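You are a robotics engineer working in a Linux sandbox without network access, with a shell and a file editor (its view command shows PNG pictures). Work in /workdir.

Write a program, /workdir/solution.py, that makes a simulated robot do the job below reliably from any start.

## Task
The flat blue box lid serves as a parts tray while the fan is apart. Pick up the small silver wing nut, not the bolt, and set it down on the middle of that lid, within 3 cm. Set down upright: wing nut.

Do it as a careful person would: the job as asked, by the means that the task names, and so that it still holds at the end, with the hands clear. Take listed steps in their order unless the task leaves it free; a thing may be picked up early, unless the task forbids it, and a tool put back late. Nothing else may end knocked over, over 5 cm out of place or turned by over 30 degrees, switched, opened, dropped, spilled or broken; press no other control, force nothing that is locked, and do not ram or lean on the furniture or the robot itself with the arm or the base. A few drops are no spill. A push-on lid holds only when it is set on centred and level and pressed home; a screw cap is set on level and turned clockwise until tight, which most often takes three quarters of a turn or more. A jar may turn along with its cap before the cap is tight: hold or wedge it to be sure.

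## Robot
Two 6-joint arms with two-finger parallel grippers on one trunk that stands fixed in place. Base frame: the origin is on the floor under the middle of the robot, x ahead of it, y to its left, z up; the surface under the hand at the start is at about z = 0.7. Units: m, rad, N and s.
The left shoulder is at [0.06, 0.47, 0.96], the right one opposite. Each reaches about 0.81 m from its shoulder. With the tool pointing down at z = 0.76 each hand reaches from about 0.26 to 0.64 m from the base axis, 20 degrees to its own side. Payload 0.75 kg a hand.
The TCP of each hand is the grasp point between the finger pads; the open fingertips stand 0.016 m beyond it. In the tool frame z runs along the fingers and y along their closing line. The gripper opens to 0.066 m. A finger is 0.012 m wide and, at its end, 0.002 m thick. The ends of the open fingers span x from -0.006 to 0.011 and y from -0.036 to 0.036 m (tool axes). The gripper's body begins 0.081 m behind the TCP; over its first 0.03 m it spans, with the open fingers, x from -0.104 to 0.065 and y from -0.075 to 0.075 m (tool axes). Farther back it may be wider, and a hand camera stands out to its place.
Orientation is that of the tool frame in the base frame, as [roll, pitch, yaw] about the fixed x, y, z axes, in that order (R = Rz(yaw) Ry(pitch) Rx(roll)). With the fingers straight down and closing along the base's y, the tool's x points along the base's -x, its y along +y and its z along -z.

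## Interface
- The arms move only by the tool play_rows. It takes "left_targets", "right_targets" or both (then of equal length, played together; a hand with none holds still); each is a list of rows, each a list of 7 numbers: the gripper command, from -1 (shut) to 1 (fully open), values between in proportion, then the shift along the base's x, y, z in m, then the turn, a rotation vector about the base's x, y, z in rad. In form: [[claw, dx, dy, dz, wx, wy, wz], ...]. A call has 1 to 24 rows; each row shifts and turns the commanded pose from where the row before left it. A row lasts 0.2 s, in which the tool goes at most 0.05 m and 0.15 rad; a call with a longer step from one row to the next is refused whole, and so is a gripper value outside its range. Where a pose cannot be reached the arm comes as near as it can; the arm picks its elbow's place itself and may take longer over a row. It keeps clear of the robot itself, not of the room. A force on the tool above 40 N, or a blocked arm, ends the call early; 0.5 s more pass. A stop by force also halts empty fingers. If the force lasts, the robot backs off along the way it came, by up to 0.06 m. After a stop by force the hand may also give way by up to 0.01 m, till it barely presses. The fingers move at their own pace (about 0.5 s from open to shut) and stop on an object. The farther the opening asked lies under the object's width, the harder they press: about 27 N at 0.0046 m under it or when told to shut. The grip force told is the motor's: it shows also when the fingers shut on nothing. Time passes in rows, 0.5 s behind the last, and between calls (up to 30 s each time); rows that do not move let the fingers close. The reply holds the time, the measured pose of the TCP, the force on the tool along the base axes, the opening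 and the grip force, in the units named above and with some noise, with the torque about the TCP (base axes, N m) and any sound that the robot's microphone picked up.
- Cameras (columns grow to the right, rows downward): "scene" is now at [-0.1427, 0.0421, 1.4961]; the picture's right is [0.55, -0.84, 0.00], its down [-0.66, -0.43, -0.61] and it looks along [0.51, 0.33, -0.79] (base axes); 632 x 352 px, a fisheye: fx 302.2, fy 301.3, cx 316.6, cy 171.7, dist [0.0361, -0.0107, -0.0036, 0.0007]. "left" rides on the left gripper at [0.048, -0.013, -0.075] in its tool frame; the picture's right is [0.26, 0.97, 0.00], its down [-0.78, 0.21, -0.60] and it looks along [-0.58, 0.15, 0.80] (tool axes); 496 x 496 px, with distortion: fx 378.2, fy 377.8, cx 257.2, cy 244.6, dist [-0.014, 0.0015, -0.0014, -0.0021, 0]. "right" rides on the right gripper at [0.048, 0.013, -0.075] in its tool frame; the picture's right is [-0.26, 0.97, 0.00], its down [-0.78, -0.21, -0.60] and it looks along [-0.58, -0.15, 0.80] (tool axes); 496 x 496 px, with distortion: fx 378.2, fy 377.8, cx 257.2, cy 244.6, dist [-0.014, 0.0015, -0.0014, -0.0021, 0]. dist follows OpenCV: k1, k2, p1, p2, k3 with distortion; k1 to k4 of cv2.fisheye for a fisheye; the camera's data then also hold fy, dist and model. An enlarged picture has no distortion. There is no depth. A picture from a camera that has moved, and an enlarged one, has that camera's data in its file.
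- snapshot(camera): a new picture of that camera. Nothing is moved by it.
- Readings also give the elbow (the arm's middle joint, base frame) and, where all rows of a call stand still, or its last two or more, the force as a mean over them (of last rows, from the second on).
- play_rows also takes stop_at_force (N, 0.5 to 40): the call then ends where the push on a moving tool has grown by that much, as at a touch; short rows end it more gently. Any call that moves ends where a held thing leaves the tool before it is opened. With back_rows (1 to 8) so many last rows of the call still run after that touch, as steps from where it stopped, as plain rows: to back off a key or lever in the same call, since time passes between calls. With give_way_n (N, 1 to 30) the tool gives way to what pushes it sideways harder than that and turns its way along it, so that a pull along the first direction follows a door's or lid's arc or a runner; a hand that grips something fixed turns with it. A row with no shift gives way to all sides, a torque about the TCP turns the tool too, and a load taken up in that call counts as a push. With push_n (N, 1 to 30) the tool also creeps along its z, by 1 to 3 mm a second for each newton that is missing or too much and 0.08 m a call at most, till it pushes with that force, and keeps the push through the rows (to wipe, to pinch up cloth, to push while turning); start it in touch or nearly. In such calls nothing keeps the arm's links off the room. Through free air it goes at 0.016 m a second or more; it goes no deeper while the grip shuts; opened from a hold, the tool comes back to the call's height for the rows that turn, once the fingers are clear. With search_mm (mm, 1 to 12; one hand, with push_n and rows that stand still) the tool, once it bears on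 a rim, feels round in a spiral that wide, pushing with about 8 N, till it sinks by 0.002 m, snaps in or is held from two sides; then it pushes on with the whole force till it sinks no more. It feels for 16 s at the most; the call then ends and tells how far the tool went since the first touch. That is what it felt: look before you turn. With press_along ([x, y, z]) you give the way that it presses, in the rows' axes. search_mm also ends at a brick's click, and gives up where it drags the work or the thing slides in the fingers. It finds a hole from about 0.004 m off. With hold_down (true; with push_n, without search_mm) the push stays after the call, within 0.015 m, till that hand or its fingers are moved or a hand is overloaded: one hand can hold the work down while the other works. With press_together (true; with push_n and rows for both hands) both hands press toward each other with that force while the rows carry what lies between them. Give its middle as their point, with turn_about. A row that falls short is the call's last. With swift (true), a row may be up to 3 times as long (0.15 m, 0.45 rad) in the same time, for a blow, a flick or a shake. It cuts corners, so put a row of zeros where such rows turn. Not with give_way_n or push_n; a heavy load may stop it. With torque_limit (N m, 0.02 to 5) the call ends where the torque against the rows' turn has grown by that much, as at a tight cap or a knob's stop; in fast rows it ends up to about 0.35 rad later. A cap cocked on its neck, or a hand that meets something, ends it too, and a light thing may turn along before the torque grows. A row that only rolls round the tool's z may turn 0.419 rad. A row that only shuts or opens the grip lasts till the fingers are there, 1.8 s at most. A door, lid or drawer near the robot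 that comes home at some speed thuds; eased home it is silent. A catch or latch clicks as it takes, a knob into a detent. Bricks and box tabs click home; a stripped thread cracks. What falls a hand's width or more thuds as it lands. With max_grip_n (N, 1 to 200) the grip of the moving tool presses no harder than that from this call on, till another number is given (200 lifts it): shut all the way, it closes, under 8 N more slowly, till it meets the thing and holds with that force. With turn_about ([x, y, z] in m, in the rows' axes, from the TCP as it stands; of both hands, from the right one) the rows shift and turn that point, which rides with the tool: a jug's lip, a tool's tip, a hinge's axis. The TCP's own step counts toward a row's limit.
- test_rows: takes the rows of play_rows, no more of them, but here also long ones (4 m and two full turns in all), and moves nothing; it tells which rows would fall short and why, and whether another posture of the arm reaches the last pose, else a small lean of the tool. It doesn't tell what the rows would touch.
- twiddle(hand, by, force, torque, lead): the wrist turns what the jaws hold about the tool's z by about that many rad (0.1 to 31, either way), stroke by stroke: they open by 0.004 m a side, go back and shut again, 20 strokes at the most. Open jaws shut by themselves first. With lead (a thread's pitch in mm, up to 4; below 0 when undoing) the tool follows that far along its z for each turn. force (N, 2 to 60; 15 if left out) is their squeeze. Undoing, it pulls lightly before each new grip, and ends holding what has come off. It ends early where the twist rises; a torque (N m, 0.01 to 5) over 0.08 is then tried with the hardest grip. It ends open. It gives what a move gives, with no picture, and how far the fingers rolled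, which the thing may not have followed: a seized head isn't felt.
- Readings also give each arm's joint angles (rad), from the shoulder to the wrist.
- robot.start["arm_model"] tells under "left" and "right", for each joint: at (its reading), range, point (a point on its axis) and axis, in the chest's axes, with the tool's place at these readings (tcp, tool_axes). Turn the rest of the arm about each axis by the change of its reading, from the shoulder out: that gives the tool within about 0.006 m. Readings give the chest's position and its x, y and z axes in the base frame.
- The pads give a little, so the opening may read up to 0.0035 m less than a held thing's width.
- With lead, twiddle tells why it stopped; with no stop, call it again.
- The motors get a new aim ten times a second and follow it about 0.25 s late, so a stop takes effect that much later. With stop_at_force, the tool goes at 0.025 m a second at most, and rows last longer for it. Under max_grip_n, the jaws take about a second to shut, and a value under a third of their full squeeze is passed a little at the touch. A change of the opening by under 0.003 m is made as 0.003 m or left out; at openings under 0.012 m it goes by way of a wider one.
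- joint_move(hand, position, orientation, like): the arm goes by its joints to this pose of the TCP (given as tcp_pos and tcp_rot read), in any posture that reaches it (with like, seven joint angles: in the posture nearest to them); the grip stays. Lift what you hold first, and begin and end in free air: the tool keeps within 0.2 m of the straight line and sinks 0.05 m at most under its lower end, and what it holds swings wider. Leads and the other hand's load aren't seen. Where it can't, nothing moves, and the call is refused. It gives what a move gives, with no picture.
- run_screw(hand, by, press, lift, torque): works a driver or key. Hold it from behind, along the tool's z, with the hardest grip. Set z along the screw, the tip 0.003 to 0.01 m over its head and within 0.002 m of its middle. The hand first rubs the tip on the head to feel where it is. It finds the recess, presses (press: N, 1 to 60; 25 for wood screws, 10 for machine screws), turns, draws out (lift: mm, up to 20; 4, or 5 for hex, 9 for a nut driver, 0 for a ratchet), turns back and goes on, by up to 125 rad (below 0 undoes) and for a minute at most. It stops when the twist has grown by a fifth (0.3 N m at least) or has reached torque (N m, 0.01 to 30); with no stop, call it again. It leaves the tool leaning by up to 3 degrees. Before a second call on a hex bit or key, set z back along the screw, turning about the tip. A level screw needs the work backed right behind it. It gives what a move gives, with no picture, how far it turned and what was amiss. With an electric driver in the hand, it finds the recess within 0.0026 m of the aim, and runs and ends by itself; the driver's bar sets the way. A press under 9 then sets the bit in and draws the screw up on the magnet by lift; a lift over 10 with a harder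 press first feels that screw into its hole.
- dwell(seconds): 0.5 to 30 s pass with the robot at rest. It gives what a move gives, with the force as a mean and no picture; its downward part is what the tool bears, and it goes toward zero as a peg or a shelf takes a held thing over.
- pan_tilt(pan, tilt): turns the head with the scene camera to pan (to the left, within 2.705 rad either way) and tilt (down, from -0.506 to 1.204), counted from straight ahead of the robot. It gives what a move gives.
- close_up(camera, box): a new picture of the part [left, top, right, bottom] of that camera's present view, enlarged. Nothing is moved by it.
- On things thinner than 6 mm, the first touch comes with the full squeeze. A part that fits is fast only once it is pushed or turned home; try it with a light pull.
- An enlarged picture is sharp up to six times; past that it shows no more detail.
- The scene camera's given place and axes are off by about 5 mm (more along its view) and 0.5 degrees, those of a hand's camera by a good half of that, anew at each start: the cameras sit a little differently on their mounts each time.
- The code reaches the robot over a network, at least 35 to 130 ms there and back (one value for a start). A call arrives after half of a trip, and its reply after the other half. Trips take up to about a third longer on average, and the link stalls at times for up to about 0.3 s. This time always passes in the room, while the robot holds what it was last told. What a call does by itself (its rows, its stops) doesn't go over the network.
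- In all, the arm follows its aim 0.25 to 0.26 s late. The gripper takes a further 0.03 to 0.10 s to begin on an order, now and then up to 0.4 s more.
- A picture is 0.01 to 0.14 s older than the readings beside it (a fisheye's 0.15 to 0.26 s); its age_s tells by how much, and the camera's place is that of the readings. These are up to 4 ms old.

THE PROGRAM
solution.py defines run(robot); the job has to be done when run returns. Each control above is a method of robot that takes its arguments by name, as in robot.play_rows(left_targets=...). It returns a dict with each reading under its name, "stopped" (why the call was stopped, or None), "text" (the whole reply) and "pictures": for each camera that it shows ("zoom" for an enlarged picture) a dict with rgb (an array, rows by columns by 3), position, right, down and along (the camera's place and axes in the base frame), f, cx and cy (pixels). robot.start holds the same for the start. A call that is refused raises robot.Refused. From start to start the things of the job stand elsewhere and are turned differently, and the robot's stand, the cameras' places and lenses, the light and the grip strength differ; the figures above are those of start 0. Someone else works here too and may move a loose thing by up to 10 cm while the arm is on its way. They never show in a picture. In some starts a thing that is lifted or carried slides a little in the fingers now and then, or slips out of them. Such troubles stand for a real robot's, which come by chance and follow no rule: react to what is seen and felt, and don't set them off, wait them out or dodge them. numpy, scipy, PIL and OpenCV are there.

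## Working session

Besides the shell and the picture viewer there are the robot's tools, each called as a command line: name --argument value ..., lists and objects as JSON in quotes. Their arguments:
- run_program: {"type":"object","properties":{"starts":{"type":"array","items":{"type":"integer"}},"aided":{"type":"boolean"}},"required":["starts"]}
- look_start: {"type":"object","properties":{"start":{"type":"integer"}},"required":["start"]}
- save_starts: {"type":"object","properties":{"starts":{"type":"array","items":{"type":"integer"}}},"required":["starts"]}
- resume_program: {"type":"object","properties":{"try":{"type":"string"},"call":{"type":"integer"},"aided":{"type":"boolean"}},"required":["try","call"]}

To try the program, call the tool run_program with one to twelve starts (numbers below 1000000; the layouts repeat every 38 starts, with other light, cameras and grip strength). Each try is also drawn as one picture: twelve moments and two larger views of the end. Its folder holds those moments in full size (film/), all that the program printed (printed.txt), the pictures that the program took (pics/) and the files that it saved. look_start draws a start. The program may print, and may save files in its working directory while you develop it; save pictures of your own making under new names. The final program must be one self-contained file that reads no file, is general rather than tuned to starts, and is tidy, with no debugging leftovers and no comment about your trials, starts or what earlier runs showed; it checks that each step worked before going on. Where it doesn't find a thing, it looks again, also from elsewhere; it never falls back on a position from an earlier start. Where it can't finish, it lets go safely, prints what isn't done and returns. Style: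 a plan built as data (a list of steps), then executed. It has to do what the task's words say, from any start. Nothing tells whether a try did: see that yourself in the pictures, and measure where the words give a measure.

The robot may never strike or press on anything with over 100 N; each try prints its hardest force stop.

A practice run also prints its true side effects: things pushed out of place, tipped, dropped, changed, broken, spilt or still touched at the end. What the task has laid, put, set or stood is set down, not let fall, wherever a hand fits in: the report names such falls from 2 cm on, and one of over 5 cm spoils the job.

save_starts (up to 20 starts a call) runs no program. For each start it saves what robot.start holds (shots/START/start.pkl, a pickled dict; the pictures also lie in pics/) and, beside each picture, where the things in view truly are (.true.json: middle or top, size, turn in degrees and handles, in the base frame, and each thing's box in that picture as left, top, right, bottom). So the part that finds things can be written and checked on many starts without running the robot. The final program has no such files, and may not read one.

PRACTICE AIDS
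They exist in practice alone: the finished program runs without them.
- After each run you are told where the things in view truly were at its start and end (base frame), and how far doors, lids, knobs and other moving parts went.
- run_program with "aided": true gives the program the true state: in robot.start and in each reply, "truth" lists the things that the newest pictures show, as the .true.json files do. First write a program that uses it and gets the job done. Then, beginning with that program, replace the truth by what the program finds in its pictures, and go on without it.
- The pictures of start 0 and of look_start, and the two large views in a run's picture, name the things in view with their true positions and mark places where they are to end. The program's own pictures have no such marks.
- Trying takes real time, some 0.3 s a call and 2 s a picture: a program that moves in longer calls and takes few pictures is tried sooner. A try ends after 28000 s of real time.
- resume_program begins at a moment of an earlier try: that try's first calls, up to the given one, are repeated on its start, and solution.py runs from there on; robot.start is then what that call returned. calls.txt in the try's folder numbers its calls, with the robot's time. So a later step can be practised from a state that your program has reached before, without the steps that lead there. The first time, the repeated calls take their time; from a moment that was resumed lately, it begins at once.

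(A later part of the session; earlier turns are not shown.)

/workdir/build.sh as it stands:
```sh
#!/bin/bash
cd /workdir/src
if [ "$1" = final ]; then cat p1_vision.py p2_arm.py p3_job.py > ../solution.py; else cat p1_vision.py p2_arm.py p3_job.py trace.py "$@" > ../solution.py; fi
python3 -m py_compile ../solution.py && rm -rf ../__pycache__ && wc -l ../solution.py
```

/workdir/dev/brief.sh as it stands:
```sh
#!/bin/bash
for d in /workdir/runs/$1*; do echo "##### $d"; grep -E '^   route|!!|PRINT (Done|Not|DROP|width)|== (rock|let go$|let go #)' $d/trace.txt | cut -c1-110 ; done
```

```bash
cd /workdir; dev/brief.sh 055_start142; dev/brief.sh 055_start143; grep -B14 -A12 "did not close" runs/055_start142/trace.txt | cut -c1-140 | head -120
```

```text
##### /workdir/runs/055_start142
   route left s-12 (0.315 -0.067 h-4 l20) -> (0.332 0.246 h30 l20) 
PRINT width 12.0 bias [-0.3 -3.  -0. ]
PRINT DROPPED 30 [0.355, 0.1, 0.733] 0
!! Setback('the wing nut slipped out of the fingers')
   route left s0 (0.361 0.109 h12 l0) -> (0.330 0.246 h15 l0) 
!! Setback('the fingers did not close on the wing nut')
   route left s0 (0.363 0.104 h-178 l0) -> (0.333 0.242 h-180 l0) 
!! Setback('the fingers did not close on the wing nut')
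   route left s0 (0.363 0.102 h-1 l20) -> (0.336 0.241 h30 l20) 
!! Setback('the fingers did not close on the wing nut')
   route left s0 (0.362 0.096 h-171 l20) -> (0.338 0.235 h-165 l20) 
!! Setback('the fingers did not close on the wing nut')
   route left s90 (0.362 0.097 h-91 l0) -> (0.338 0.237 h-90 l0) 
PRINT width 34.2 bias [-6.1 -9.3  0. ]
PRINT DROPPED -20 [0.381, 0.116, 0.788] 20
== let go #316
PRINT Done: the wing nut stands 2 mm from the middle of the lid.
##### /workdir/runs/055_start143
   route right s0 (0.308 -0.191 h9 l-20) -> (0.329 0.093 h-90 l-20) 
PRINT width 11.8 bias [  8.8 -13.1   0. ]
PRINT DROPPED 30 [0.376, -0.079, 0.726] 90
!! Setback('the wing nut slipped out of the fingers')
   route right s0 (0.378 -0.075 h-2 l25) -> (0.330 0.093 h60 l25) 
!! Setback('the fingers do not settle beside the wing nut')
   route right s0 (0.379 -0.081 h178 l-20) -> (0.332 0.086 h225 l-20) 
!! Setback('the fingers did not close on the wing nut')
   route right s0 (0.487 -0.028 h51 l25) -> (0.334 0.085 h60 l25) 
== rock the fallen wing nut flat #162
!! Setback('the wing nut was not found')
!! Setback('the wing nut was not found')
   route right s0 (0.478 -0.046 h52 l20) -> (0.334 0.085 h60 l20) 
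!! Setback('the wing nut is not where it was')
!! Setback('the wing nut was not found')
PRINT Not done: the wing nut was not seen to stand on the middle of the lid.
      #89 l n2 tip [355.  101.2  25.2] w 30.3 F [ 5.  -9.1 12. ] t 108.9  
      #90 l n2 tip [354.7 104.3  21.5] w 30.0 F [ 3.2 -5.2  9.6] t 109.9  
      #91 l n2 tip [355.2 103.   21.7] w 30.6 F [-7.5  6.6 11.3] t 111.0  
                     true wing nut [0.356, 0.1, 0.733] 1.0 0
      #92 l n2 tip [355.8 102.   21.3] w 30.6 F [-11.8  14.5  12.3] t 112.0  
                     true wing nut [0.356, 0.099, 0.733] 1.0 0
                     true box lid [0.325, 0.234, 0.712] -176.0 0
      #93 l n2 tip [355.9 101.6  21.3] w 31.2 F [ 5.  -5.1 19.4] t 113.0  
      #94 l n1 tip [355.9 102.3  21.3] w 30.0 F [ 6.8 -9.1  8.4] t 113.8  
   #95 nut 0.67 [356.3 103.7  23.9] P0 yaw 3 tilt 3.2 px/mm 5.7 cpu 0.3 ([0.356, 0.099, 0.733], 1.0, 0)
== grip it #95
      #96 l n1 tip [355.9 103.1  21.8] w 21.9 F [ 6.4 -7.9  8.1] t 115.3  
                     true wing nut [0.356, 0.097, 0.733] 1.0 0
                     true box lid [0.325, 0.232, 0.712] -176.0 0
!! Setback('the fingers did not close on the wing nut')
PRINT Could not grip it: the fingers did not close on the wing nut.
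== note the route that failed #96
== set down what the hand holds #96
      #97 l n2 tip [355.5 103.1  22. ] w 21.6 F [-9.4 13.2  9.5] t 116.4  
                     true box lid [0.325, 0.233, 0.712] -176.0 0
      #98 l n2 tip [356.4 102.1  22.2] w 21.9 F [-10.3   9.4  12.3] t 117.5  
                     true wing nut [0.357, 0.096, 0.733] 1.0 0
                     true box lid [0.326, 0.232, 0.712] -177.0 0
      #99 l n2 tip [356.5 102.1  22.1] w 21.6 F [ 5.5 -6.8 18. ] t 118.5  
      #100 l n2 tip [356.6 102.1  22.1] w 21.9 F [ 3.2 -5.6 20. ] t 119.6  
      #101 l n1 tip [356.4 102.   22.2] w 21.9 F [-9.7 13.1  9.1] t 120.4  
== set it down farther out #101
== set it down still farther out #101
--
      #123 l n2 tip [354.5  98.3  29.6] w 29.7 F [-7.1  8.4  4.8] t 158.1  
      #124 l n2 tip [353.3  98.4  27.4] w 29.7 F [-5.3  6.   4.9] t 159.2  
      #125 l n2 tip [351.6 101.   24.5] w 29.7 F [ 3.2 -2.9  5.5] t 160.2  
      #126 l n2 tip [353.3  98.6  22.9] w 29.7 F [-9.2 12.3  6. ] t 161.2  
      #127 l n2 tip [354.3  98.1  21.7] w 29.7 F [-8.1  9.4  6.6] t 162.3  
      #128 l n2 tip [354.9  97.7  21.4] w 30.0 F [ 3.9 -5.5  8.4] t 163.3  
                     true wing nut [0.357, 0.095, 0.733] 1.0 0
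      #129 l n2 tip [354.9  97.5  21.4] w 30.3 F [ 3.7 -2.4 11.1] t 164.3  
      #130 l n1 tip [354.7  97.7  21.5] w 29.7 F [-7.2 10.9  3. ] t 165.2  
   #131 nut 0.67 [354.1  97.2  23.1] P0 yaw -177 tilt 2.5 px/mm 5.9 cpu 0.3 ([0.357, 0.095, 0.733], 1.0, 0)
== grip it #131
      #132 l n1 tip [354.7  97.6  22. ] w 21.6 F [-9.6 12.7  2.9] t 166.6  
                     true wing nut [0.357, 0.092, 0.733] 0.0 0
                     true box lid [0.328, 0.227, 0.712] -177.0 0
!! Setback('the fingers did not close on the wing nut')
PRINT Could not grip it: the fingers did not close on the wing nut.
== note the route that failed #132
== set down what the hand holds #132
      #133 l n2 tip [355.9  95.   22. ] w 21.9 F [-7.7 11.6  9.4] t 167.6  
                     true wing nut [0.359, 0.089, 0.733] -1.0 0
                     true box lid [0.331, 0.225, 0.712] -178.0 0
      #134 l n2 tip [356.3  95.   21.8] w 21.6 F [  9.4 -10.9  12.1] t 168.7  
      #135 l n2 tip [355.7  96.1  21.9] w 21.9 F [ 1.9 -4.9  8.7] t 169.7  
                     true wing nut [0.358, 0.09, 0.733] -1.0 0
                     true box lid [0.33, 0.226, 0.712] -178.0 0
      #136 l n2 tip [355.1  97.1  21.8] w 21.9 F [ 11.  -15.6  10.5] t 170.7  
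                     true wing nut [0.358, 0.091, 0.733] -1.0 0
                     true box lid [0.33, 0.227, 0.712] -178.0 0
--
      #177 l n2 tip [363.  102.9  24.1] w 29.7 F [ 0.9 -1.5  5.3] t 224.7  
      #178 l n2 tip [362.3 102.   22.5] w 29.7 F [-5.7  7.9  6.9] t 225.7  
      #179 l n2 tip [363.1 101.7  21.4] w 30.0 F [-4.6  5.5  7.2] t 226.7  
      #180 l n2 tip [363.8 100.9  21.3] w 30.0 F [-9.3 11.8 10.4] t 227.8  
      #181 l n2 tip [364.3 100.9  21. ] w 29.7 F [ 2.7 -9.3 13.1] t 228.8  
                     true wing nut [0.357, 0.092, 0.733] -1.0 0
                     true box lid [0.33, 0.228, 0.712] -178.0 0
      #182 l n1 tip [364.  101.1  21.2] w 29.7 F [-3.7  6.6  4.7] t 229.6  
                     true box lid [0.33, 0.229, 0.712] -178.0 0
   #183 nut 0.66 [358.7 102.3  22.1] P0 yaw -179 tilt 2.3 px/mm 6.3 cpu 0.4 ([0.357, 0.092, 0.733], -1.0, 0)
== grip it #183
      #184 l n1 tip [363.9 101.3  21.3] w 21.9 F [-4.8  6.4  4.7] t 231.2  
                     true wing nut [0.357, 0.09, 0.733] -2.0 0
                     true box lid [0.33, 0.226, 0.712] -178.0 0
!! Setback('the fingers did not close on the wing nut')
PRINT Could not grip it: the fingers did not close on the wing nut.
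== note the route that failed #184
== set down what the hand holds #184
      #185 l n2 tip [363.9 101.1  21.3] w 21.9 F [-7.7 12.2  8. ] t 232.2  
      #186 l n2 tip [364.1 100.6  21.3] w 21.9 F [-5.9 10.5 10.7] t 233.2  
                     true box lid [0.331, 0.226, 0.712] -179.0 0
      #187 l n2 tip [365.3  99.5  21.4] w 21.6 F [-9.3 12.5 12.5] t 234.3  
                     true wing nut [0.358, 0.089, 0.733] -2.0 0
                     true box lid [0.333, 0.225, 0.712] -179.0 0
      #188 l n2 tip [365.6  99.6  21.3] w 21.6 F [  2.9 -10.3  15.8] t 235.3  
      #189 l n1 tip [365.4  99.6  21.4] w 21.6 F [-2.   0.4  9.4] t 236.2  
== set it down farther out #189
== set it down still farther out #189
--
      #232 l n2 tip [346.   87.8  26.8] w 29.7 F [-10.   11.1   5.7] t 297.0  
      #233 l n2 tip [348.7  86.3  25.8] w 30.0 F [-14.8  14.6   9.3] t 298.1  
                     true wing nut [0.358, 0.089, 0.733] -2.0 0
                     true box lid [0.333, 0.225, 0.712] -179.0 0
      #234 l n2 tip [349.2  86.3  25.5] w 29.7 F [ 13.  -13.8  10.1] t 299.1  
      #235 l n2 tip [349.2  86.2  25.4] w 30.0 F [ 12.7 -13.3  11.9] t 300.1  
      #236 l n1 tip [347.3  87.9  26.1] w 29.7 F [-11.1  12.    4.3] t 301.0  
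                     true wing nut [0.357, 0.089, 0.733] -2.0 0
                     true box lid [0.332, 0.225, 0.712] -179.0 0
   #237 nut 0.55 [353.2  86.9  26.8] P0 yaw 1 tilt 4.8 px/mm 6.4 cpu 0.4 ([0.357, 0.089, 0.733], -2.0, 0)
== grip it #237
      #238 l n1 tip [346.7  87.7  25.8] w 21.9 F [-8.1  8.4  4.3] t 302.5  
                     true wing nut [0.357, 0.085, 0.733] -1.0 0
                     true box lid [0.332, 0.223, 0.712] -179.0 0
!! Setback('the fingers did not close on the wing nut')
PRINT Could not grip it: the fingers did not close on the wing nut.
== note the route that failed #238
== set down what the hand holds #238
      #239 l n2 tip [346.9  87.5  25.9] w 21.9 F [-1.3  0.6  9. ] t 303.6  
      #240 l n2 tip [347.1  87.5  25.8] w 21.9 F [ 10.3 -10.   13.4] t 304.6  
      #241 l n2 tip [347.1  87.5  25.8] w 21.9 F [ 9.2 -8.6 16.2] t 305.6  
      #242 l n2 tip [347.2  87.6  25.7] w 21.9 F [ 9.7 -7.8 16.7] t 306.7  
      #243 l n1 tip [347.1  87.6  25.8] w 21.9 F [-12.9  12.    9.3] t 307.5  
== set it down farther out #243
== set it down still farther out #243
== let go and back off #243
      #244 l n1 tip [346.9  87.8  25.7] w 30.0 F [-7.   7.6 10.1] t 308.5  
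                     true wing nut [0.357, 0.088, 0.733] -1.0 0
```

```bash
cd /workdir; grep -B30 -A30 "^!! Setback('the fingers did not close" runs/055_start143/trace.txt | cut -c1-140 | head -120; grep "true wing" runs/055_start143/trace.txt | tail -5
```

```text
== choose a hand and a route #122
      #123 test every row is in reach
      #124 test every row is in reach
   route right s0 (0.379 -0.081 h178 l-20) -> (0.332 0.086 h225 l-20) 
PRINT route right s0 (0.379 -0.081 h178 l-20) -> (0.332 0.086 h225 l-20) 
== see where the fingertips are #124
== hover over the wing nut #124
      #125 r n24 tip [ 352.9 -111.8  149.7] w 51.9 F [-0.3 -2.7  5.5] t 162.0  
      #126 r n4 tip [352.5 -89.4  80.6] w 51.9 F [3.3 3.4 5.7] t 163.4  
      #127 r n2 tip [354.8 -80.6  84.6] w 51.9 F [ -8.3 -16.    1.9] t 164.4  
   #128 nut 0.57 [392.8 -94.4  10.9] P1 yaw -4 tilt 2.4 px/mm 3.5 cpu 0.4 ([0.377, -0.085, 0.726], -94.0, 90)
== come nearer #128
      #129 r n6 tip [386.7 -93.3  52.3] w 51.9 F [ -8.6 -11.5   5.8] t 166.7  
   #130 nut 0.56 [390.7 -91.5   9.4] P1 yaw -4 tilt 2.0 px/mm 5.8 cpu 0.3 ([0.377, -0.085, 0.726], -94.0, 90)
== come down to the wings #130
      #131 r n3 tip [392.1 -93.3  33.3] w 51.9 F [ -9.6 -11.    5.4] t 168.3  
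   #132 nut 0.53 [390.4 -90.7   9.6] P1 yaw -4 tilt 2.1 px/mm 5.8 cpu 0.3 ([0.377, -0.085, 0.726], -94.0, 90)
== put the fingers round the wing nut #132
      #133 r n2 tip [391.4 -91.2  31.5] w 51.9 F [ -8.4 -12.6   7.2] t 169.7  
      #134 r n2 tip [393.8 -91.1  29.3] w 51.9 F [ -9.7 -12.4   6.4] t 170.7  
      #135 r n2 tip [392.5 -89.8  27.8] w 51.9 F [ -7.8 -13.1   4.6] t 171.8  
      #136 r n2 tip [392.6 -91.8  26.7] w 51.9 F [4.1 6.5 6.3] t 172.7  
      #137 r n2 tip [393.1 -90.7  26.9] w 52.4 F [-2.4 -5.1  7.7] t 173.7  
      #138 r n2 tip [393.2 -90.6  26.6] w 51.9 F [ 5.  12.2 10.7] t 174.7  
      #139 r n1 tip [392.8 -90.2  26.5] w 52.4 F [-4.9 -8.2  6.5] t 175.4  
   #140 nut 0.54 [390.5 -90.4  10.1] P1 yaw -5 tilt 1.8 px/mm 5.7 cpu 0.3 ([0.377, -0.085, 0.726], -94.0, 90)
== grip it #140
      #141 r n1 tip [392.7 -90.1  26.6] w 0.0 F [-4.2 -5.9  4.6] t 177.1  
                     true wing nut [0.499, -0.027, 0.705] -39.0 114
                     true box lid [0.337, 0.08, 0.712] -115.0 0
!! Setback('the fingers did not close on the wing nut')
PRINT Could not grip it: the fingers did not close on the wing nut.
== note the route that failed #141
== set down what the hand holds #141
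== set it down farther out #141
== set it down still farther out #141
== let go and back off #141
      #142 r n1 tip [393.3 -90.1  27. ] w 52.1 F [ 0.3 -1.6 -0.2] t 178.9  
                     true box lid [0.337, 0.079, 0.712] -115.0 0
      #143 r n6 tip [396.5 -87.7  86.5] w 52.1 F [-1.7 -2.9 -9.5] t 180.7  
== clear the view #143
      #144 test every row is in reach
      #145 r n24 tip [ 371.8 -324.1  241.8] w 52.1 F [13.3  6.9  1.2] t 186.1  
      #146 r n5 tip [ 363.4 -385.6  262.8] w 52.1 F [13.3  4.7  2.5] t 187.9  
== find the lid #146
   #147 lid 0.53 [333.3  83.5   0. ] [0.337, 0.079, 0.712]
== find the wing nut #147
   #148 nut 0.53 [490.9 -27.9  -5.6] P2 yaw 51 tilt 2.6 px/mm 1.7 cpu 5.9 ([0.499, -0.027, 0.705], -39.0, 114)
   #149 nut 0.52 [494.5 -27.9  -9.8] P2 yaw 51 tilt 2.5 px/mm 1.7 cpu 5.9 ([0.499, -0.027, 0.705], -39.0, 114)
== take the hands clear #149
      #150 test every row is in reach
      #151 r n2 tip [ 358.5 -381.5  256.4] w 52.1 F [-13.5  -2.5  -4.9] t 201.0  
== choose a hand and a route #151
      #152 test every row is in reach
      #153 test every row is in reach
   route right s0 (0.487 -0.028 h51 l25) -> (0.334 0.085 h60 l25) 
PRINT route right s0 (0.487 -0.028 h51 l25) -> (0.334 0.085 h60 l25) 
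== see where the fingertips are #153
== hover over the wing nut #153
      #154 r n14 tip [463.1 -51.1  70.7] w 6.9 F [3.7 4.1 5.5] t 205.0  
      #155 r n2 tip [469.2 -54.3  74.5] w 6.9 F [-3.  -2.2 -9.2] t 205.9  
                     true wing nut [0.499, -0.026, 0.705] -39.0 112
                     true wing nut [0.499, -0.026, 0.706] -39.0 111
                     true wing nut [0.499, -0.026, 0.705] -39.0 112
                     true wing nut [0.499, -0.026, 0.706] -39.0 104
                     true wing nut [0.498, -0.027, 0.706] -39.0 90
```

```bash
cd /workdir; ./build.sh; cp -r src dev/src_v6
```

```text
1157 ../solution.py
```

run_program --starts '[150,151,152,153,154,155,156,157,158,159,160,161]' --aided true

```text
start 150: the program ran to its end; ended at 76 s after 65 calls; force stops 0; side effects: none; picture: runs/056_start150/film.png
truly, at the start (base frame, m): wing nut middle [0.305, -0.024, 0.71], turned -13.0 degrees; box lid middle [0.368, 0.183, 0.712], turned 2.0 degrees; bolt middle [0.45, -0.17, 0.709], turned -90.0 degrees; paint brush middle [0.56, -0.28, 0.708], turned 5.0 degrees; sponge middle [0.68, -0.115, 0.716]
truly, at the end (base frame, m): wing nut middle [0.366, 0.182, 0.729], turned 3.0 degrees; box lid middle [0.368, 0.183, 0.712], turned 2.0 degrees; paint brush middle [0.56, -0.28, 0.708], turned 5.0 degrees; bolt middle [0.45, -0.17, 0.709], turned -90.0 degrees; fourth rim clip of the small front guard middle [0.647, -0.473, 0.779], turned to 70.0 degrees (shut 0.0, open 70.0)
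truly, parts that move: fourth rim clip of the small front guard turns from 0 (shut) to 70 (open) degrees: 70 at the start, 70 to 70 on the way, 70 at the end
Done: the wing nut stands 3 mm from the middle of the lid.

start 151: the program ran to its end; ended at 156 s after 133 calls; force stops 0; side effects: none; picture: runs/056_start151/film.png
truly, at the start (base frame, m): wing nut middle [0.417, -0.139, 0.71], turned 4.0 degrees; box lid middle [0.465, 0.133, 0.712], turned 91.0 degrees; bolt middle [0.5, -0.17, 0.709], turned -90.0 degrees; paint brush middle [0.61, -0.28, 0.708], turned 5.0 degrees; sponge middle [0.73, -0.115, 0.716]
truly, at the end (base frame, m): wing nut middle [0.464, 0.136, 0.729], turned 74.0 degrees; box lid middle [0.464, 0.133, 0.712], turned 91.0 degrees; bolt middle [0.5, -0.17, 0.709], turned -90.0 degrees; paint brush middle [0.61, -0.28, 0.708], turned 5.0 degrees; fourth rim clip of the small front guard middle [0.697, -0.473, 0.779], turned to 70.0 degrees (shut 0.0, open 70.0)
truly, parts that move: fourth rim clip of the small front guard turns from 0 (shut) to 70 (open) degrees: 70 at the start, 70 to 70 on the way, 70 at the end
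Done: the wing nut stands 3 mm from the middle of the lid.

start 152: the program ran to its end; ended at 86 s after 65 calls; force stops 0; side effects: none; picture: runs/056_start152/film.png
truly, at the start (base frame, m): box lid middle [0.354, 0.034, 0.712], turned 9.0 degrees; bolt middle [0.45, -0.22, 0.709], turned -90.0 degrees; paint brush middle [0.56, -0.33, 0.708], turned 5.0 degrees; fourth rim clip of the small front guard middle [0.647, -0.523, 0.779], turned to 70.0 degrees (shut 0.0, open 70.0); sponge middle [0.68, -0.165, 0.716]; washing up bowl middle [0.79, 0.09, 0.775], turned -90.0 degrees
truly, at the end (base frame, m): wing nut middle [0.348, 0.033, 0.729], turned 91.0 degrees; box lid middle [0.35, 0.033, 0.712], turned 9.0 degrees; bolt middle [0.45, -0.22, 0.709], turned -90.0 degrees; paint brush middle [0.56, -0.33, 0.708], turned 5.0 degrees; fourth rim clip of the small front guard middle [0.647, -0.523, 0.779], turned to 70.0 degrees (shut 0.0, open 70.0)
truly, parts that move: fourth rim clip of the small front guard turns from 0 (shut) to 70 (open) degrees: 70 at the start, 70 to 70 on the way, 70 at the end
Done: the wing nut stands 3 mm from the middle of the lid.

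start 153: the program ran to its end; ended at 142 s after 118 calls; force stops 0; side effects: none; picture: runs/056_start153/film.png
truly, at the start (base frame, m): wing nut middle [0.31, -0.155, 0.71], turned 37.0 degrees; box lid middle [0.304, 0.178, 0.712], turned -98.0 degrees; bolt middle [0.4, -0.17, 0.709], turned -90.0 degrees; paint brush middle [0.51, -0.28, 0.708], turned 5.0 degrees; sponge middle [0.63, -0.115, 0.716]; washing up bowl middle [0.74, 0.14, 0.775], turned -90.0 degrees
truly, at the end (base frame, m): wing nut middle [0.311, 0.18, 0.729], turned -75.0 degrees; box lid middle [0.307, 0.178, 0.712], turned -98.0 degrees; fourth rim clip of the small front guard middle [0.597, -0.473, 0.779], turned to 70.0 degrees (shut 0.0, open 70.0); paint brush middle [0.51, -0.28, 0.708], turned 5.0 degrees; bolt middle [0.4, -0.17, 0.709], turned -90.0 degrees
truly, parts that move: fourth rim clip of the small front guard turns from 0 (shut) to 70 (open) degrees: 70 at the start, 70 to 70 on the way, 70 at the end; fifth rim clip of the small front guard turns from 0 (shut) to 70 (open) degrees: 70 at the start, 70 to 70 on the way, 70 at the end
Done: the wing nut stands 2 mm from the middle of the lid.

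start 154: the program ran to its end; ended at 154 s after 118 calls; force stops 0; side effects: none; picture: runs/056_start154/film.png
truly, at the start (base frame, m): wing nut middle [0.287, -0.137, 0.71], turned 43.0 degrees; box lid middle [0.314, 0.172, 0.712], turned 119.0 degrees; bolt middle [0.4, -0.17, 0.709], turned -90.0 degrees; paint brush middle [0.51, -0.28, 0.708], turned 5.0 degrees; sponge middle [0.63, -0.115, 0.716]; washing up bowl middle [0.74, 0.14, 0.775], turned -90.0 degrees; third rim clip of the small front guard middle [0.815, -0.393, 0.779], turned to 70.0 degrees (shut 0.0, open 70.0)
truly, at the end (base frame, m): wing nut middle [0.315, 0.171, 0.729], turned 34.0 degrees; box lid middle [0.314, 0.172, 0.712], turned 119.0 degrees; fourth rim clip of the small front guard middle [0.597, -0.473, 0.779], turned to 70.0 degrees (shut 0.0, open 70.0); paint brush middle [0.51, -0.28, 0.708], turned 5.0 degrees; bolt middle [0.4, -0.17, 0.709], turned -90.0 degrees
truly, parts that move: third rim clip of the small front guard turns from 0 (shut) to 70 (open) degrees: 70 at the start, 70 to 70 on the way, 70 at the end; fourth rim clip of the small front guard turns from 0 (shut) to 70 (open) degrees: 70 at the start, 70 to 70 on the way, 70 at the end; fifth rim clip of the small front guard turns from 0 (shut) to 70 (open) degrees: 70 at the start, 70 to 70 on the way, 70 at the end
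Done: the wing nut stands 1 mm from the middle of the lid.

start 155: the program ran to its end; ended at 250 s after 172 calls; force stops 0; side effects: none; picture: runs/056_start155/film.png
truly, at the start (base frame, m): wing nut middle [0.234, -0.121, 0.71], turned -177.0 degrees; box lid middle [0.333, 0.159, 0.712], turned -10.0 degrees; bolt middle [0.4, -0.17, 0.709], turned -90.0 degrees; paint brush middle [0.51, -0.28, 0.708], turned 5.0 degrees; washing up bowl middle [0.74, 0.14, 0.775], turned -90.0 degrees; sponge middle [0.63, -0.115, 0.716]
truly, at the end (base frame, m): wing nut middle [0.336, 0.158, 0.729], turned 91.0 degrees; box lid middle [0.33, 0.158, 0.712], turned -10.0 degrees; fourth rim clip of the small front guard middle [0.597, -0.473, 0.779], turned to 70.0 degrees (shut 0.0, open 70.0); paint brush middle [0.51, -0.28, 0.708], turned 5.0 degrees; bolt middle [0.4, -0.17, 0.709], turned -90.0 degrees
truly, parts that move: fourth rim clip of the small front guard turns from 0 (shut) to 70 (open) degrees: 70 at the start, 70 to 70 on the way, 70 at the end; fifth rim clip of the small front guard turns from 0 (shut) to 70 (open) degrees: 70 at the start, 70 to 70 on the way, 70 at the end
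Could not put the fingers round the wing nut: the right arm does not reach.
Done: the wing nut stands 4 mm from the middle of the lid.

start 156: the program ran to its end; ended at 192 s after 147 calls; force stops 0; side effects: none; picture: runs/056_start156/film.png
truly, at the start (base frame, m): wing nut middle [0.306, -0.066, 0.71], turned -119.0 degrees; box lid middle [0.305, 0.276, 0.712], turned -176.0 degrees; bolt middle [0.4, -0.12, 0.709], turned -90.0 degrees; paint brush middle [0.51, -0.23, 0.708], turned 5.0 degrees; sponge middle [0.63, -0.065, 0.716]; washing up bowl middle [0.74, 0.19, 0.775], turned -90.0 degrees
truly, at the end (base frame, m): wing nut middle [0.314, 0.277, 0.729], turned -134.0 degrees; box lid middle [0.304, 0.277, 0.712], turned -176.0 degrees; fourth rim clip of the small front guard middle [0.597, -0.423, 0.779], turned to 70.0 degrees (shut 0.0, open 70.0); paint brush middle [0.51, -0.23, 0.708], turned 5.0 degrees; bolt middle [0.4, -0.12, 0.709], turned -90.0 degrees; black sling bag middle [0.481, -0.696, 0.722]
truly, parts that move: fourth rim clip of the small front guard turns from 0 (shut) to 70 (open) degrees: 70 at the start, 70 to 70 on the way, 70 at the end
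Could not come nearer: the wing nut is not where it was.
Done: the wing nut stands 8 mm from the middle of the lid.

start 157: the program ran to its end; ended at 178 s after 144 calls; force stops 0; side effects: none; picture: runs/056_start157/film.png
truly, at the start (base frame, m): box lid middle [0.39, 0.157, 0.712], turned 169.0 degrees; bolt middle [0.5, -0.22, 0.709], turned -90.0 degrees; paint brush middle [0.61, -0.33, 0.708], turned 5.0 degrees; sponge middle [0.73, -0.165, 0.716]
truly, at the end (base frame, m): wing nut middle [0.389, 0.154, 0.729], turned 80.0 degrees; box lid middle [0.386, 0.156, 0.712], turned 169.0 degrees; bolt middle [0.5, -0.22, 0.709], turned -90.0 degrees; paint brush middle [0.61, -0.33, 0.708], turned 5.0 degrees; fourth rim clip of the small front guard middle [0.697, -0.523, 0.779], turned to 70.0 degrees (shut 0.0, open 70.0)
truly, parts that move: fourth rim clip of the small front guard turns from 0 (shut) to 70 (open) degrees: 70 at the start, 70 to 70 on the way, 70 at the end
Done: the wing nut stands 3 mm from the middle of the lid.

start 158: the program ran to its end; ended at 149 s after 119 calls; force stops 0; side effects: none; picture: runs/056_start158/film.png
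truly, at the start (base frame, m): box lid middle [0.427, 0.057, 0.712], turned -164.0 degrees; bolt middle [0.5, -0.22, 0.709], turned -90.0 degrees; paint brush middle [0.61, -0.33, 0.708], turned 5.0 degrees; sponge middle [0.73, -0.165, 0.716]; washing up bowl middle [0.84, 0.09, 0.775], turned -90.0 degrees
truly, at the end (base frame, m): wing nut middle [0.43, 0.054, 0.729], turned 90.0 degrees; box lid middle [0.43, 0.054, 0.712], turned -163.0 degrees; bolt middle [0.5, -0.22, 0.709], turned -90.0 degrees; paint brush middle [0.61, -0.33, 0.708], turned 5.0 degrees; fourth rim clip of the small front guard middle [0.697, -0.523, 0.779], turned to 70.0 degrees (shut 0.0, open 70.0)
truly, parts that move: fourth rim clip of the small front guard turns from 0 (shut) to 70 (open) degrees: 70 at the start, 70 to 70 on the way, 70 at the end
Done: the wing nut stands 1 mm from the middle of the lid.

start 159: the program ran to its end; ended at 94 s after 73 calls; force stops 0; side effects: none; picture: runs/056_start159/film.png
truly, at the start (base frame, m): box lid middle [0.353, 0.161, 0.712], turned 167.0 degrees; bolt middle [0.45, -0.12, 0.709], turned -90.0 degrees; paint brush middle [0.56, -0.23, 0.708], turned 5.0 degrees; sponge middle [0.68, -0.065, 0.716]
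truly, at the end (base frame, m): wing nut middle [0.347, 0.166, 0.729], turned -106.0 degrees; box lid middle [0.347, 0.164, 0.712], turned 167.0 degrees; fourth rim clip of the small front guard middle [0.647, -0.423, 0.779], turned to 70.0 degrees (shut 0.0, open 70.0); paint brush middle [0.56, -0.23, 0.708], turned 5.0 degrees; bolt middle [0.45, -0.12, 0.709], turned -90.0 degrees; black sling bag middle [0.531, -0.696, 0.722]
truly, parts that move: fourth rim clip of the small front guard turns from 0 (shut) to 70 (open) degrees: 70 at the start, 70 to 70 on the way, 70 at the end
Done: the wing nut stands 2 mm from the middle of the lid.

start 160: the program ran to its end; ended at 159 s after 127 calls; force stops 0; side effects: none; picture: runs/056_start160/film.png
truly, at the start (base frame, m): wing nut middle [0.37, -0.169, 0.71], turned 80.0 degrees; box lid middle [0.357, 0.14, 0.712], turned -114.0 degrees; bolt middle [0.45, -0.17, 0.709], turned -90.0 degrees; paint brush middle [0.56, -0.28, 0.708], turned 5.0 degrees; sponge middle [0.68, -0.115, 0.716]
truly, at the end (base frame, m): wing nut middle [0.36, 0.14, 0.729], turned 74.0 degrees; box lid middle [0.36, 0.139, 0.712], turned -114.0 degrees; paint brush middle [0.56, -0.28, 0.708], turned 5.0 degrees; fourth rim clip of the small front guard middle [0.647, -0.473, 0.779], turned to 70.0 degrees (shut 0.0, open 70.0); bolt middle [0.45, -0.17, 0.709], turned -90.0 degrees
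truly, parts that move: fourth rim clip of the small front guard turns from 0 (shut) to 70 (open) degrees: 70 at the start, 70 to 70 on the way, 70 at the end
Could not come nearer: the wing nut is not where it was.
Done: the wing nut stands 1 mm from the middle of the lid.

start 161: the program ran to its end; ended at 160 s after 131 calls; force stops 0; side effects: none; picture: runs/056_start161/film.png
truly, at the start (base frame, m): wing nut middle [0.342, -0.12, 0.71], turned 27.0 degrees; box lid middle [0.489, 0.213, 0.712], turned -6.0 degrees; bolt middle [0.55, -0.17, 0.709], turned -90.0 degrees
truly, at the end (base frame, m): wing nut middle [0.489, 0.207, 0.729], turned 32.0 degrees; box lid middle [0.489, 0.212, 0.712], turned -6.0 degrees; bolt middle [0.55, -0.17, 0.709], turned -90.0 degrees; paint brush middle [0.66, -0.28, 0.708], turned 5.0 degrees; fourth rim clip of the small front guard middle [0.747, -0.473, 0.779], turned to 70.0 degrees (shut 0.0, open 70.0)
truly, parts that move: fourth rim clip of the small front guard turns from 0 (shut) to 70 (open) degrees: 70 at the start, 70 to 70 on the way, 70 at the end
Done: the wing nut stands 7 mm from the middle of the lid.
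```

run_program --starts '[162,163,164,165,166,167,168,169,170,171,172,173]' --aided true

```text
start 162: the program ran to its end; ended at 78 s after 72 calls; force stops 0; side effects: none; picture: runs/057_start162/film.png
truly, at the start (base frame, m): box lid middle [0.374, 0.169, 0.712], turned 22.0 degrees; bolt middle [0.45, -0.12, 0.709], turned -90.0 degrees; paint brush middle [0.56, -0.23, 0.708], turned 5.0 degrees; sponge middle [0.68, -0.065, 0.716]; fourth rim clip of the small front guard middle [0.647, -0.423, 0.779], turned to 70.0 degrees (shut 0.0, open 70.0)
truly, at the end (base frame, m): wing nut middle [0.377, 0.178, 0.729], turned -165.0 degrees; box lid middle [0.374, 0.171, 0.712], turned 21.0 degrees; fourth rim clip of the small front guard middle [0.647, -0.423, 0.779], turned to 70.0 degrees (shut 0.0, open 70.0); paint brush middle [0.56, -0.23, 0.708], turned 5.0 degrees; bolt middle [0.45, -0.12, 0.709], turned -90.0 degrees; black sling bag middle [0.531, -0.696, 0.722]
truly, parts that move: fourth rim clip of the small front guard turns from 0 (shut) to 70 (open) degrees: 70 at the start, 70 to 70 on the way, 70 at the end
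Done: the wing nut stands 5 mm from the middle of the lid.

start 163: the program ran to its end; ended at 147 s after 121 calls; force stops 0; side effects: none; picture: runs/057_start163/film.png
truly, at the start (base frame, m): wing nut middle [0.349, -0.151, 0.71], turned 88.0 degrees; box lid middle [0.404, 0.119, 0.712], turned -144.0 degrees; bolt middle [0.5, -0.17, 0.709], turned -90.0 degrees; paint brush middle [0.61, -0.28, 0.708], turned 5.0 degrees; sponge middle [0.73, -0.115, 0.716]
truly, at the end (base frame, m): wing nut middle [0.398, 0.112, 0.729], turned 102.0 degrees; box lid middle [0.401, 0.115, 0.712], turned -144.0 degrees; bolt middle [0.5, -0.17, 0.709], turned -90.0 degrees; paint brush middle [0.61, -0.28, 0.708], turned 5.0 degrees; fourth rim clip of the small front guard middle [0.697, -0.473, 0.779], turned to 70.0 degrees (shut 0.0, open 70.0)
truly, parts that move: fourth rim clip of the small front guard turns from 0 (shut) to 70 (open) degrees: 70 at the start, 70 to 70 on the way, 70 at the end
Done: the wing nut stands 4 mm from the middle of the lid.

start 164: the program ran to its end; ended at 145 s after 118 calls; force stops 0; side effects: none; picture: runs/057_start164/film.png
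truly, at the start (base frame, m): wing nut middle [0.356, -0.107, 0.71], turned 17.0 degrees; box lid middle [0.368, 0.141, 0.712], turned -14.0 degrees; bolt middle [0.45, -0.17, 0.709], turned -90.0 degrees; washing up bowl middle [0.79, 0.14, 0.775], turned -90.0 degrees; paint brush middle [0.56, -0.28, 0.708], turned 5.0 degrees; sponge middle [0.68, -0.115, 0.716]
truly, at the end (base frame, m): wing nut middle [0.366, 0.145, 0.729], turned 58.0 degrees; box lid middle [0.364, 0.144, 0.712], turned -14.0 degrees; paint brush middle [0.56, -0.28, 0.708], turned 5.0 degrees; fourth rim clip of the small front guard middle [0.647, -0.473, 0.779], turned to 70.0 degrees (shut 0.0, open 70.0); bolt middle [0.45, -0.17, 0.709], turned -90.0 degrees
truly, parts that move: fourth rim clip of the small front guard turns from 0 (shut) to 70 (open) degrees: 70 at the start, 70 to 70 on the way, 70 at the end
Done: the wing nut stands 1 mm from the middle of the lid.

start 165: the program ran to its end; ended at 146 s after 122 calls; force stops 0; side effects: none; picture: runs/057_start165/film.png
truly, at the start (base frame, m): wing nut middle [0.459, -0.104, 0.71], turned -34.0 degrees; box lid middle [0.441, 0.14, 0.712], turned 8.0 degrees; bolt middle [0.5, -0.12, 0.709], turned -90.0 degrees; paint brush middle [0.61, -0.23, 0.708], turned 5.0 degrees
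truly, at the end (base frame, m): wing nut middle [0.441, 0.141, 0.729], turned 32.0 degrees; box lid middle [0.441, 0.14, 0.712], turned 8.0 degrees; fourth rim clip of the small front guard middle [0.697, -0.423, 0.779], turned to 70.0 degrees (shut 0.0, open 70.0); paint brush middle [0.61, -0.23, 0.708], turned 5.0 degrees; bolt middle [0.5, -0.12, 0.709], turned -90.0 degrees
truly, parts that move: fourth rim clip of the small front guard turns from 0 (shut) to 70 (open) degrees: 70 at the start, 70 to 70 on the way, 70 at the end
Done: the wing nut stands 1 mm from the middle of the lid.

start 166: the program ran to its end; ended at 82 s after 65 calls; force stops 0; side effects: none; picture: runs/057_start166/film.png
truly, at the start (base frame, m): box lid middle [0.34, 0.038, 0.712], turned -162.0 degrees; bolt middle [0.45, -0.22, 0.709], turned -90.0 degrees; paint brush middle [0.56, -0.33, 0.708], turned 5.0 degrees; fourth rim clip of the small front guard middle [0.647, -0.523, 0.779], turned to 70.0 degrees (shut 0.0, open 70.0)
truly, at the end (base frame, m): wing nut middle [0.342, 0.039, 0.729], turned 89.0 degrees; box lid middle [0.34, 0.038, 0.712], turned -162.0 degrees; bolt middle [0.45, -0.22, 0.709], turned -90.0 degrees; paint brush middle [0.56, -0.33, 0.708], turned 5.0 degrees; fourth rim clip of the small front guard middle [0.647, -0.523, 0.779], turned to 70.0 degrees (shut 0.0, open 70.0)
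truly, parts that move: fourth rim clip of the small front guard turns from 0 (shut) to 70 (open) degrees: 70 at the start, 70 to 70 on the way, 70 at the end
Done: the wing nut stands 1 mm from the middle of the lid.

start 167: the program ran to its end; ended at 179 s after 138 calls; force stops 0; side effects: none; picture: runs/057_start167/film.png
truly, at the start (base frame, m): wing nut middle [0.318, -0.166, 0.71], turned 137.0 degrees; box lid middle [0.455, 0.125, 0.712], turned -162.0 degrees; bolt middle [0.55, -0.17, 0.709], turned -90.0 degrees; paint brush middle [0.66, -0.28, 0.708], turned 5.0 degrees
truly, at the end (base frame, m): wing nut middle [0.458, 0.127, 0.729], turned 108.0 degrees; box lid middle [0.458, 0.127, 0.712], turned -162.0 degrees; bolt middle [0.55, -0.17, 0.709], turned -90.0 degrees; paint brush middle [0.66, -0.28, 0.708], turned 5.0 degrees; fourth rim clip of the small front guard middle [0.747, -0.473, 0.779], turned to 70.0 degrees (shut 0.0, open 70.0)
truly, parts that move: fourth rim clip of the small front guard turns from 0 (shut) to 70 (open) degrees: 70 at the start, 70 to 70 on the way, 70 at the end
Could not hover over the wing nut: the wing nut is not where it was.
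Done: the wing nut stands 1 mm from the middle of the lid.

start 168: the program ran to its end; ended at 143 s after 113 calls; force stops 0; side effects: none; picture: runs/057_start168/film.png
truly, at the start (base frame, m): wing nut middle [0.356, -0.173, 0.71], turned -163.0 degrees; box lid middle [0.407, 0.108, 0.712], turned -140.0 degrees; bolt middle [0.5, -0.22, 0.709], turned -90.0 degrees; paint brush middle [0.61, -0.33, 0.708], turned 5.0 degrees; sponge middle [0.73, -0.165, 0.716]
truly, at the end (base frame, m): wing nut middle [0.407, 0.103, 0.729], turned -167.0 degrees; box lid middle [0.407, 0.111, 0.712], turned -140.0 degrees; bolt middle [0.5, -0.22, 0.709], turned -90.0 degrees; paint brush middle [0.61, -0.33, 0.708], turned 5.0 degrees; fourth rim clip of the small front guard middle [0.697, -0.523, 0.779], turned to 70.0 degrees (shut 0.0, open 70.0)
truly, parts that move: fourth rim clip of the small front guard turns from 0 (shut) to 70 (open) degrees: 70 at the start, 70 to 70 on the way, 70 at the end
Done: the wing nut stands 8 mm from the middle of the lid.

start 169: the program ran to its end; ended at 133 s after 113 calls; force stops 0; side effects: none; picture: runs/057_start169/film.png
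truly, at the start (base frame, m): wing nut middle [0.335, -0.168, 0.71], turned -156.0 degrees; box lid middle [0.361, 0.149, 0.712], turned 66.0 degrees; bolt middle [0.45, -0.17, 0.709], turned -90.0 degrees; washing up bowl middle [0.79, 0.14, 0.775], turned -90.0 degrees; paint brush middle [0.56, -0.28, 0.708], turned 5.0 degrees; sponge middle [0.68, -0.115, 0.716]
truly, at the end (base frame, m): wing nut middle [0.362, 0.145, 0.729], turned -165.0 degrees; box lid middle [0.362, 0.148, 0.712], turned 66.0 degrees; paint brush middle [0.56, -0.28, 0.708], turned 5.0 degrees; fourth rim clip of the small front guard middle [0.647, -0.473, 0.779], turned to 70.0 degrees (shut 0.0, open 70.0); bolt middle [0.45, -0.17, 0.709], turned -90.0 degrees
truly, parts that move: fourth rim clip of the small front guard turns from 0 (shut) to 70 (open) degrees: 70 at the start, 70 to 70 on the way, 70 at the end
Done: the wing nut stands 3 mm from the middle of the lid.

start 170: the program ran to its end; ended at 150 s after 171 calls; force stops 0; side effects: none; picture: runs/057_start170/film.png
truly, at the start (base frame, m): box lid middle [0.38, 0.225, 0.712], turned -172.0 degrees; bolt middle [0.45, -0.12, 0.709], turned -90.0 degrees; paint brush middle [0.56, -0.23, 0.708], turned 5.0 degrees; sponge middle [0.68, -0.065, 0.716]
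truly, at the end (base frame, m): wing nut middle [0.391, 0.23, 0.729], turned 120.0 degrees; box lid middle [0.38, 0.225, 0.712], turned -172.0 degrees; fourth rim clip of the small front guard middle [0.647, -0.423, 0.779], turned to 70.0 degrees (shut 0.0, open 70.0); paint brush middle [0.56, -0.23, 0.708], turned 5.0 degrees; bolt middle [0.45, -0.12, 0.709], turned -90.0 degrees; black sling bag middle [0.531, -0.696, 0.722]
truly, parts that move: fourth rim clip of the small front guard turns from 0 (shut) to 70 (open) degrees: 70 at the start, 70 to 70 on the way, 70 at the end; fifth rim clip of the small front guard turns from 0 (shut) to 70 (open) degrees: 70 at the start, 70 to 70 on the way, 70 at the end
Done: the wing nut stands 10 mm from the middle of the lid.

start 171: the program ran to its end; ended at 85 s after 67 calls; force stops 0; side effects: none; picture: runs/057_start171/film.png
truly, at the start (base frame, m): box lid middle [0.338, 0.045, 0.712], turned -88.0 degrees; paint brush middle [0.56, -0.33, 0.708], turned 5.0 degrees; bolt middle [0.45, -0.22, 0.709], turned -90.0 degrees; sponge middle [0.68, -0.165, 0.716]; third rim clip of the small front guard middle [0.865, -0.444, 0.779], turned to 70.0 degrees (shut 0.0, open 70.0)
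truly, at the end (base frame, m): wing nut middle [0.336, 0.045, 0.729], turned -90.0 degrees; box lid middle [0.338, 0.044, 0.712], turned -88.0 degrees; bolt middle [0.45, -0.22, 0.709], turned -90.0 degrees; paint brush middle [0.56, -0.33, 0.708], turned 5.0 degrees; fourth rim clip of the small front guard middle [0.647, -0.523, 0.779], turned to 70.0 degrees (shut 0.0, open 70.0)
truly, parts that move: third rim clip of the small front guard turns from 0 (shut) to 70 (open) degrees: 70 at the start, 70 to 70 on the way, 70 at the end; fourth rim clip of the small front guard turns from 0 (shut) to 70 (open) degrees: 70 at the start, 70 to 70 on the way, 70 at the end
Done: the wing nut stands 3 mm from the middle of the lid.

start 172: the program ran to its end; ended at 153 s after 114 calls; force stops 0; side effects: none; picture: runs/057_start172/film.png
truly, at the start (base frame, m): box lid middle [0.319, 0.067, 0.712], turned 3.0 degrees; bolt middle [0.4, -0.17, 0.709], turned -90.0 degrees; paint brush middle [0.51, -0.28, 0.708], turned 5.0 degrees; sponge middle [0.63, -0.115, 0.716]; washing up bowl middle [0.74, 0.14, 0.775], turned -90.0 degrees
truly, at the end (base frame, m): wing nut middle [0.328, 0.07, 0.729], turned -134.0 degrees; box lid middle [0.321, 0.065, 0.712], turned 3.0 degrees; fourth rim clip of the small front guard middle [0.597, -0.473, 0.779], turned to 70.0 degrees (shut 0.0, open 70.0); paint brush middle [0.51, -0.28, 0.708], turned 5.0 degrees; bolt middle [0.4, -0.17, 0.709], turned -90.0 degrees
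truly, parts that move: fourth rim clip of the small front guard turns from 0 (shut) to 70 (open) degrees: 70 at the start, 70 to 70 on the way, 70 at the end
Could not hover over the wing nut: the wing nut is not where it was.
Could not come nearer: the wing nut is not where it was.
Done: the wing nut stands 6 mm from the middle of the lid.

start 173: the program ran to its end; ended at 86 s after 70 calls; force stops 0; side effects: none; picture: runs/057_start173/film.png
truly, at the start (base frame, m): wing nut middle [0.368, -0.06, 0.71], turned 166.0 degrees; box lid middle [0.333, 0.203, 0.712], turned -92.0 degrees; bolt middle [0.45, -0.12, 0.709], turned -90.0 degrees; paint brush middle [0.56, -0.23, 0.708], turned 5.0 degrees; washing up bowl middle [0.79, 0.19, 0.775], turned -90.0 degrees; sponge middle [0.68, -0.065, 0.716]
truly, at the end (base frame, m): wing nut middle [0.341, 0.196, 0.729], turned -139.0 degrees; box lid middle [0.336, 0.2, 0.712], turned -92.0 degrees; fourth rim clip of the small front guard middle [0.647, -0.423, 0.779], turned to 70.0 degrees (shut 0.0, open 70.0); paint brush middle [0.56, -0.23, 0.708], turned 5.0 degrees; bolt middle [0.45, -0.12, 0.709], turned -90.0 degrees; black sling bag middle [0.531, -0.696, 0.722]
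truly, parts that move: fourth rim clip of the small front guard turns from 0 (shut) to 70 (open) degrees: 70 at the start, 70 to 70 on the way, 70 at the end
Done: the wing nut stands 6 mm from the middle of the lid.
```

```bash
cd /workdir; cat build.sh; ls; ls dev | head -80; wc -l src/*.py
```

```text
#!/bin/bash
cd /workdir/src
if [ "$1" = final ]; then cat p1_vision.py p2_arm.py p3_job.py > ../solution.py; else cat p1_vision.py p2_arm.py p3_job.py trace.py "$@" > ../solution.py; fi
python3 -m py_compile ../solution.py && rm -rf ../__pycache__ && wc -l ../solution.py
build.sh
dev
pics
runs
shots
solution.py
src
start0
a1.py
a2.py
a3.py
a4.py
a5.py
a6.py
a7.py
a8.py
a9.py
an.py
arm.py
b1.py
b10.py
b11.py
b12.py
b13.py
b14.py
b15.py
b16.py
b2.py
b3.py
b4.py
b5.py
b6.pkl
b6.py
b7.py
b8.py
b9.pkl
b9.py
base.py
brief.sh
ds.py
dv.py
dw.py
e1.py
e2.py
e3.py
e4.py
e5.py
e6.py
e7.py
ed.py
fin.py
final_v1.py
final_v2.py
fit0.pkl
fit1.pkl
gr.sh
kin.py
lidset.py
mont.py
ov.py
sc.py
sc0.png
sc10.png
sc20.png
sc30.png
sm.py
src_v1
src_v2
src_v3
src_v4
src_v5
src_v6
tab.py
tab2.py
v.png
vis.py
  375 src/p1_vision.py
  234 src/p2_arm.py
  472 src/p3_job.py
   28 src/t_drop.py
   11 src/t_graze.py
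   20 src/t_map.py
   11 src/t_pan.py
   10 src/t_resume.py
    6 src/t_short.py
    3 src/t_text.py
   24 src/t_tip.py
    6 src/t_tips.py
   22 src/t_under.py
   76 src/trace.py
 1298 total
```

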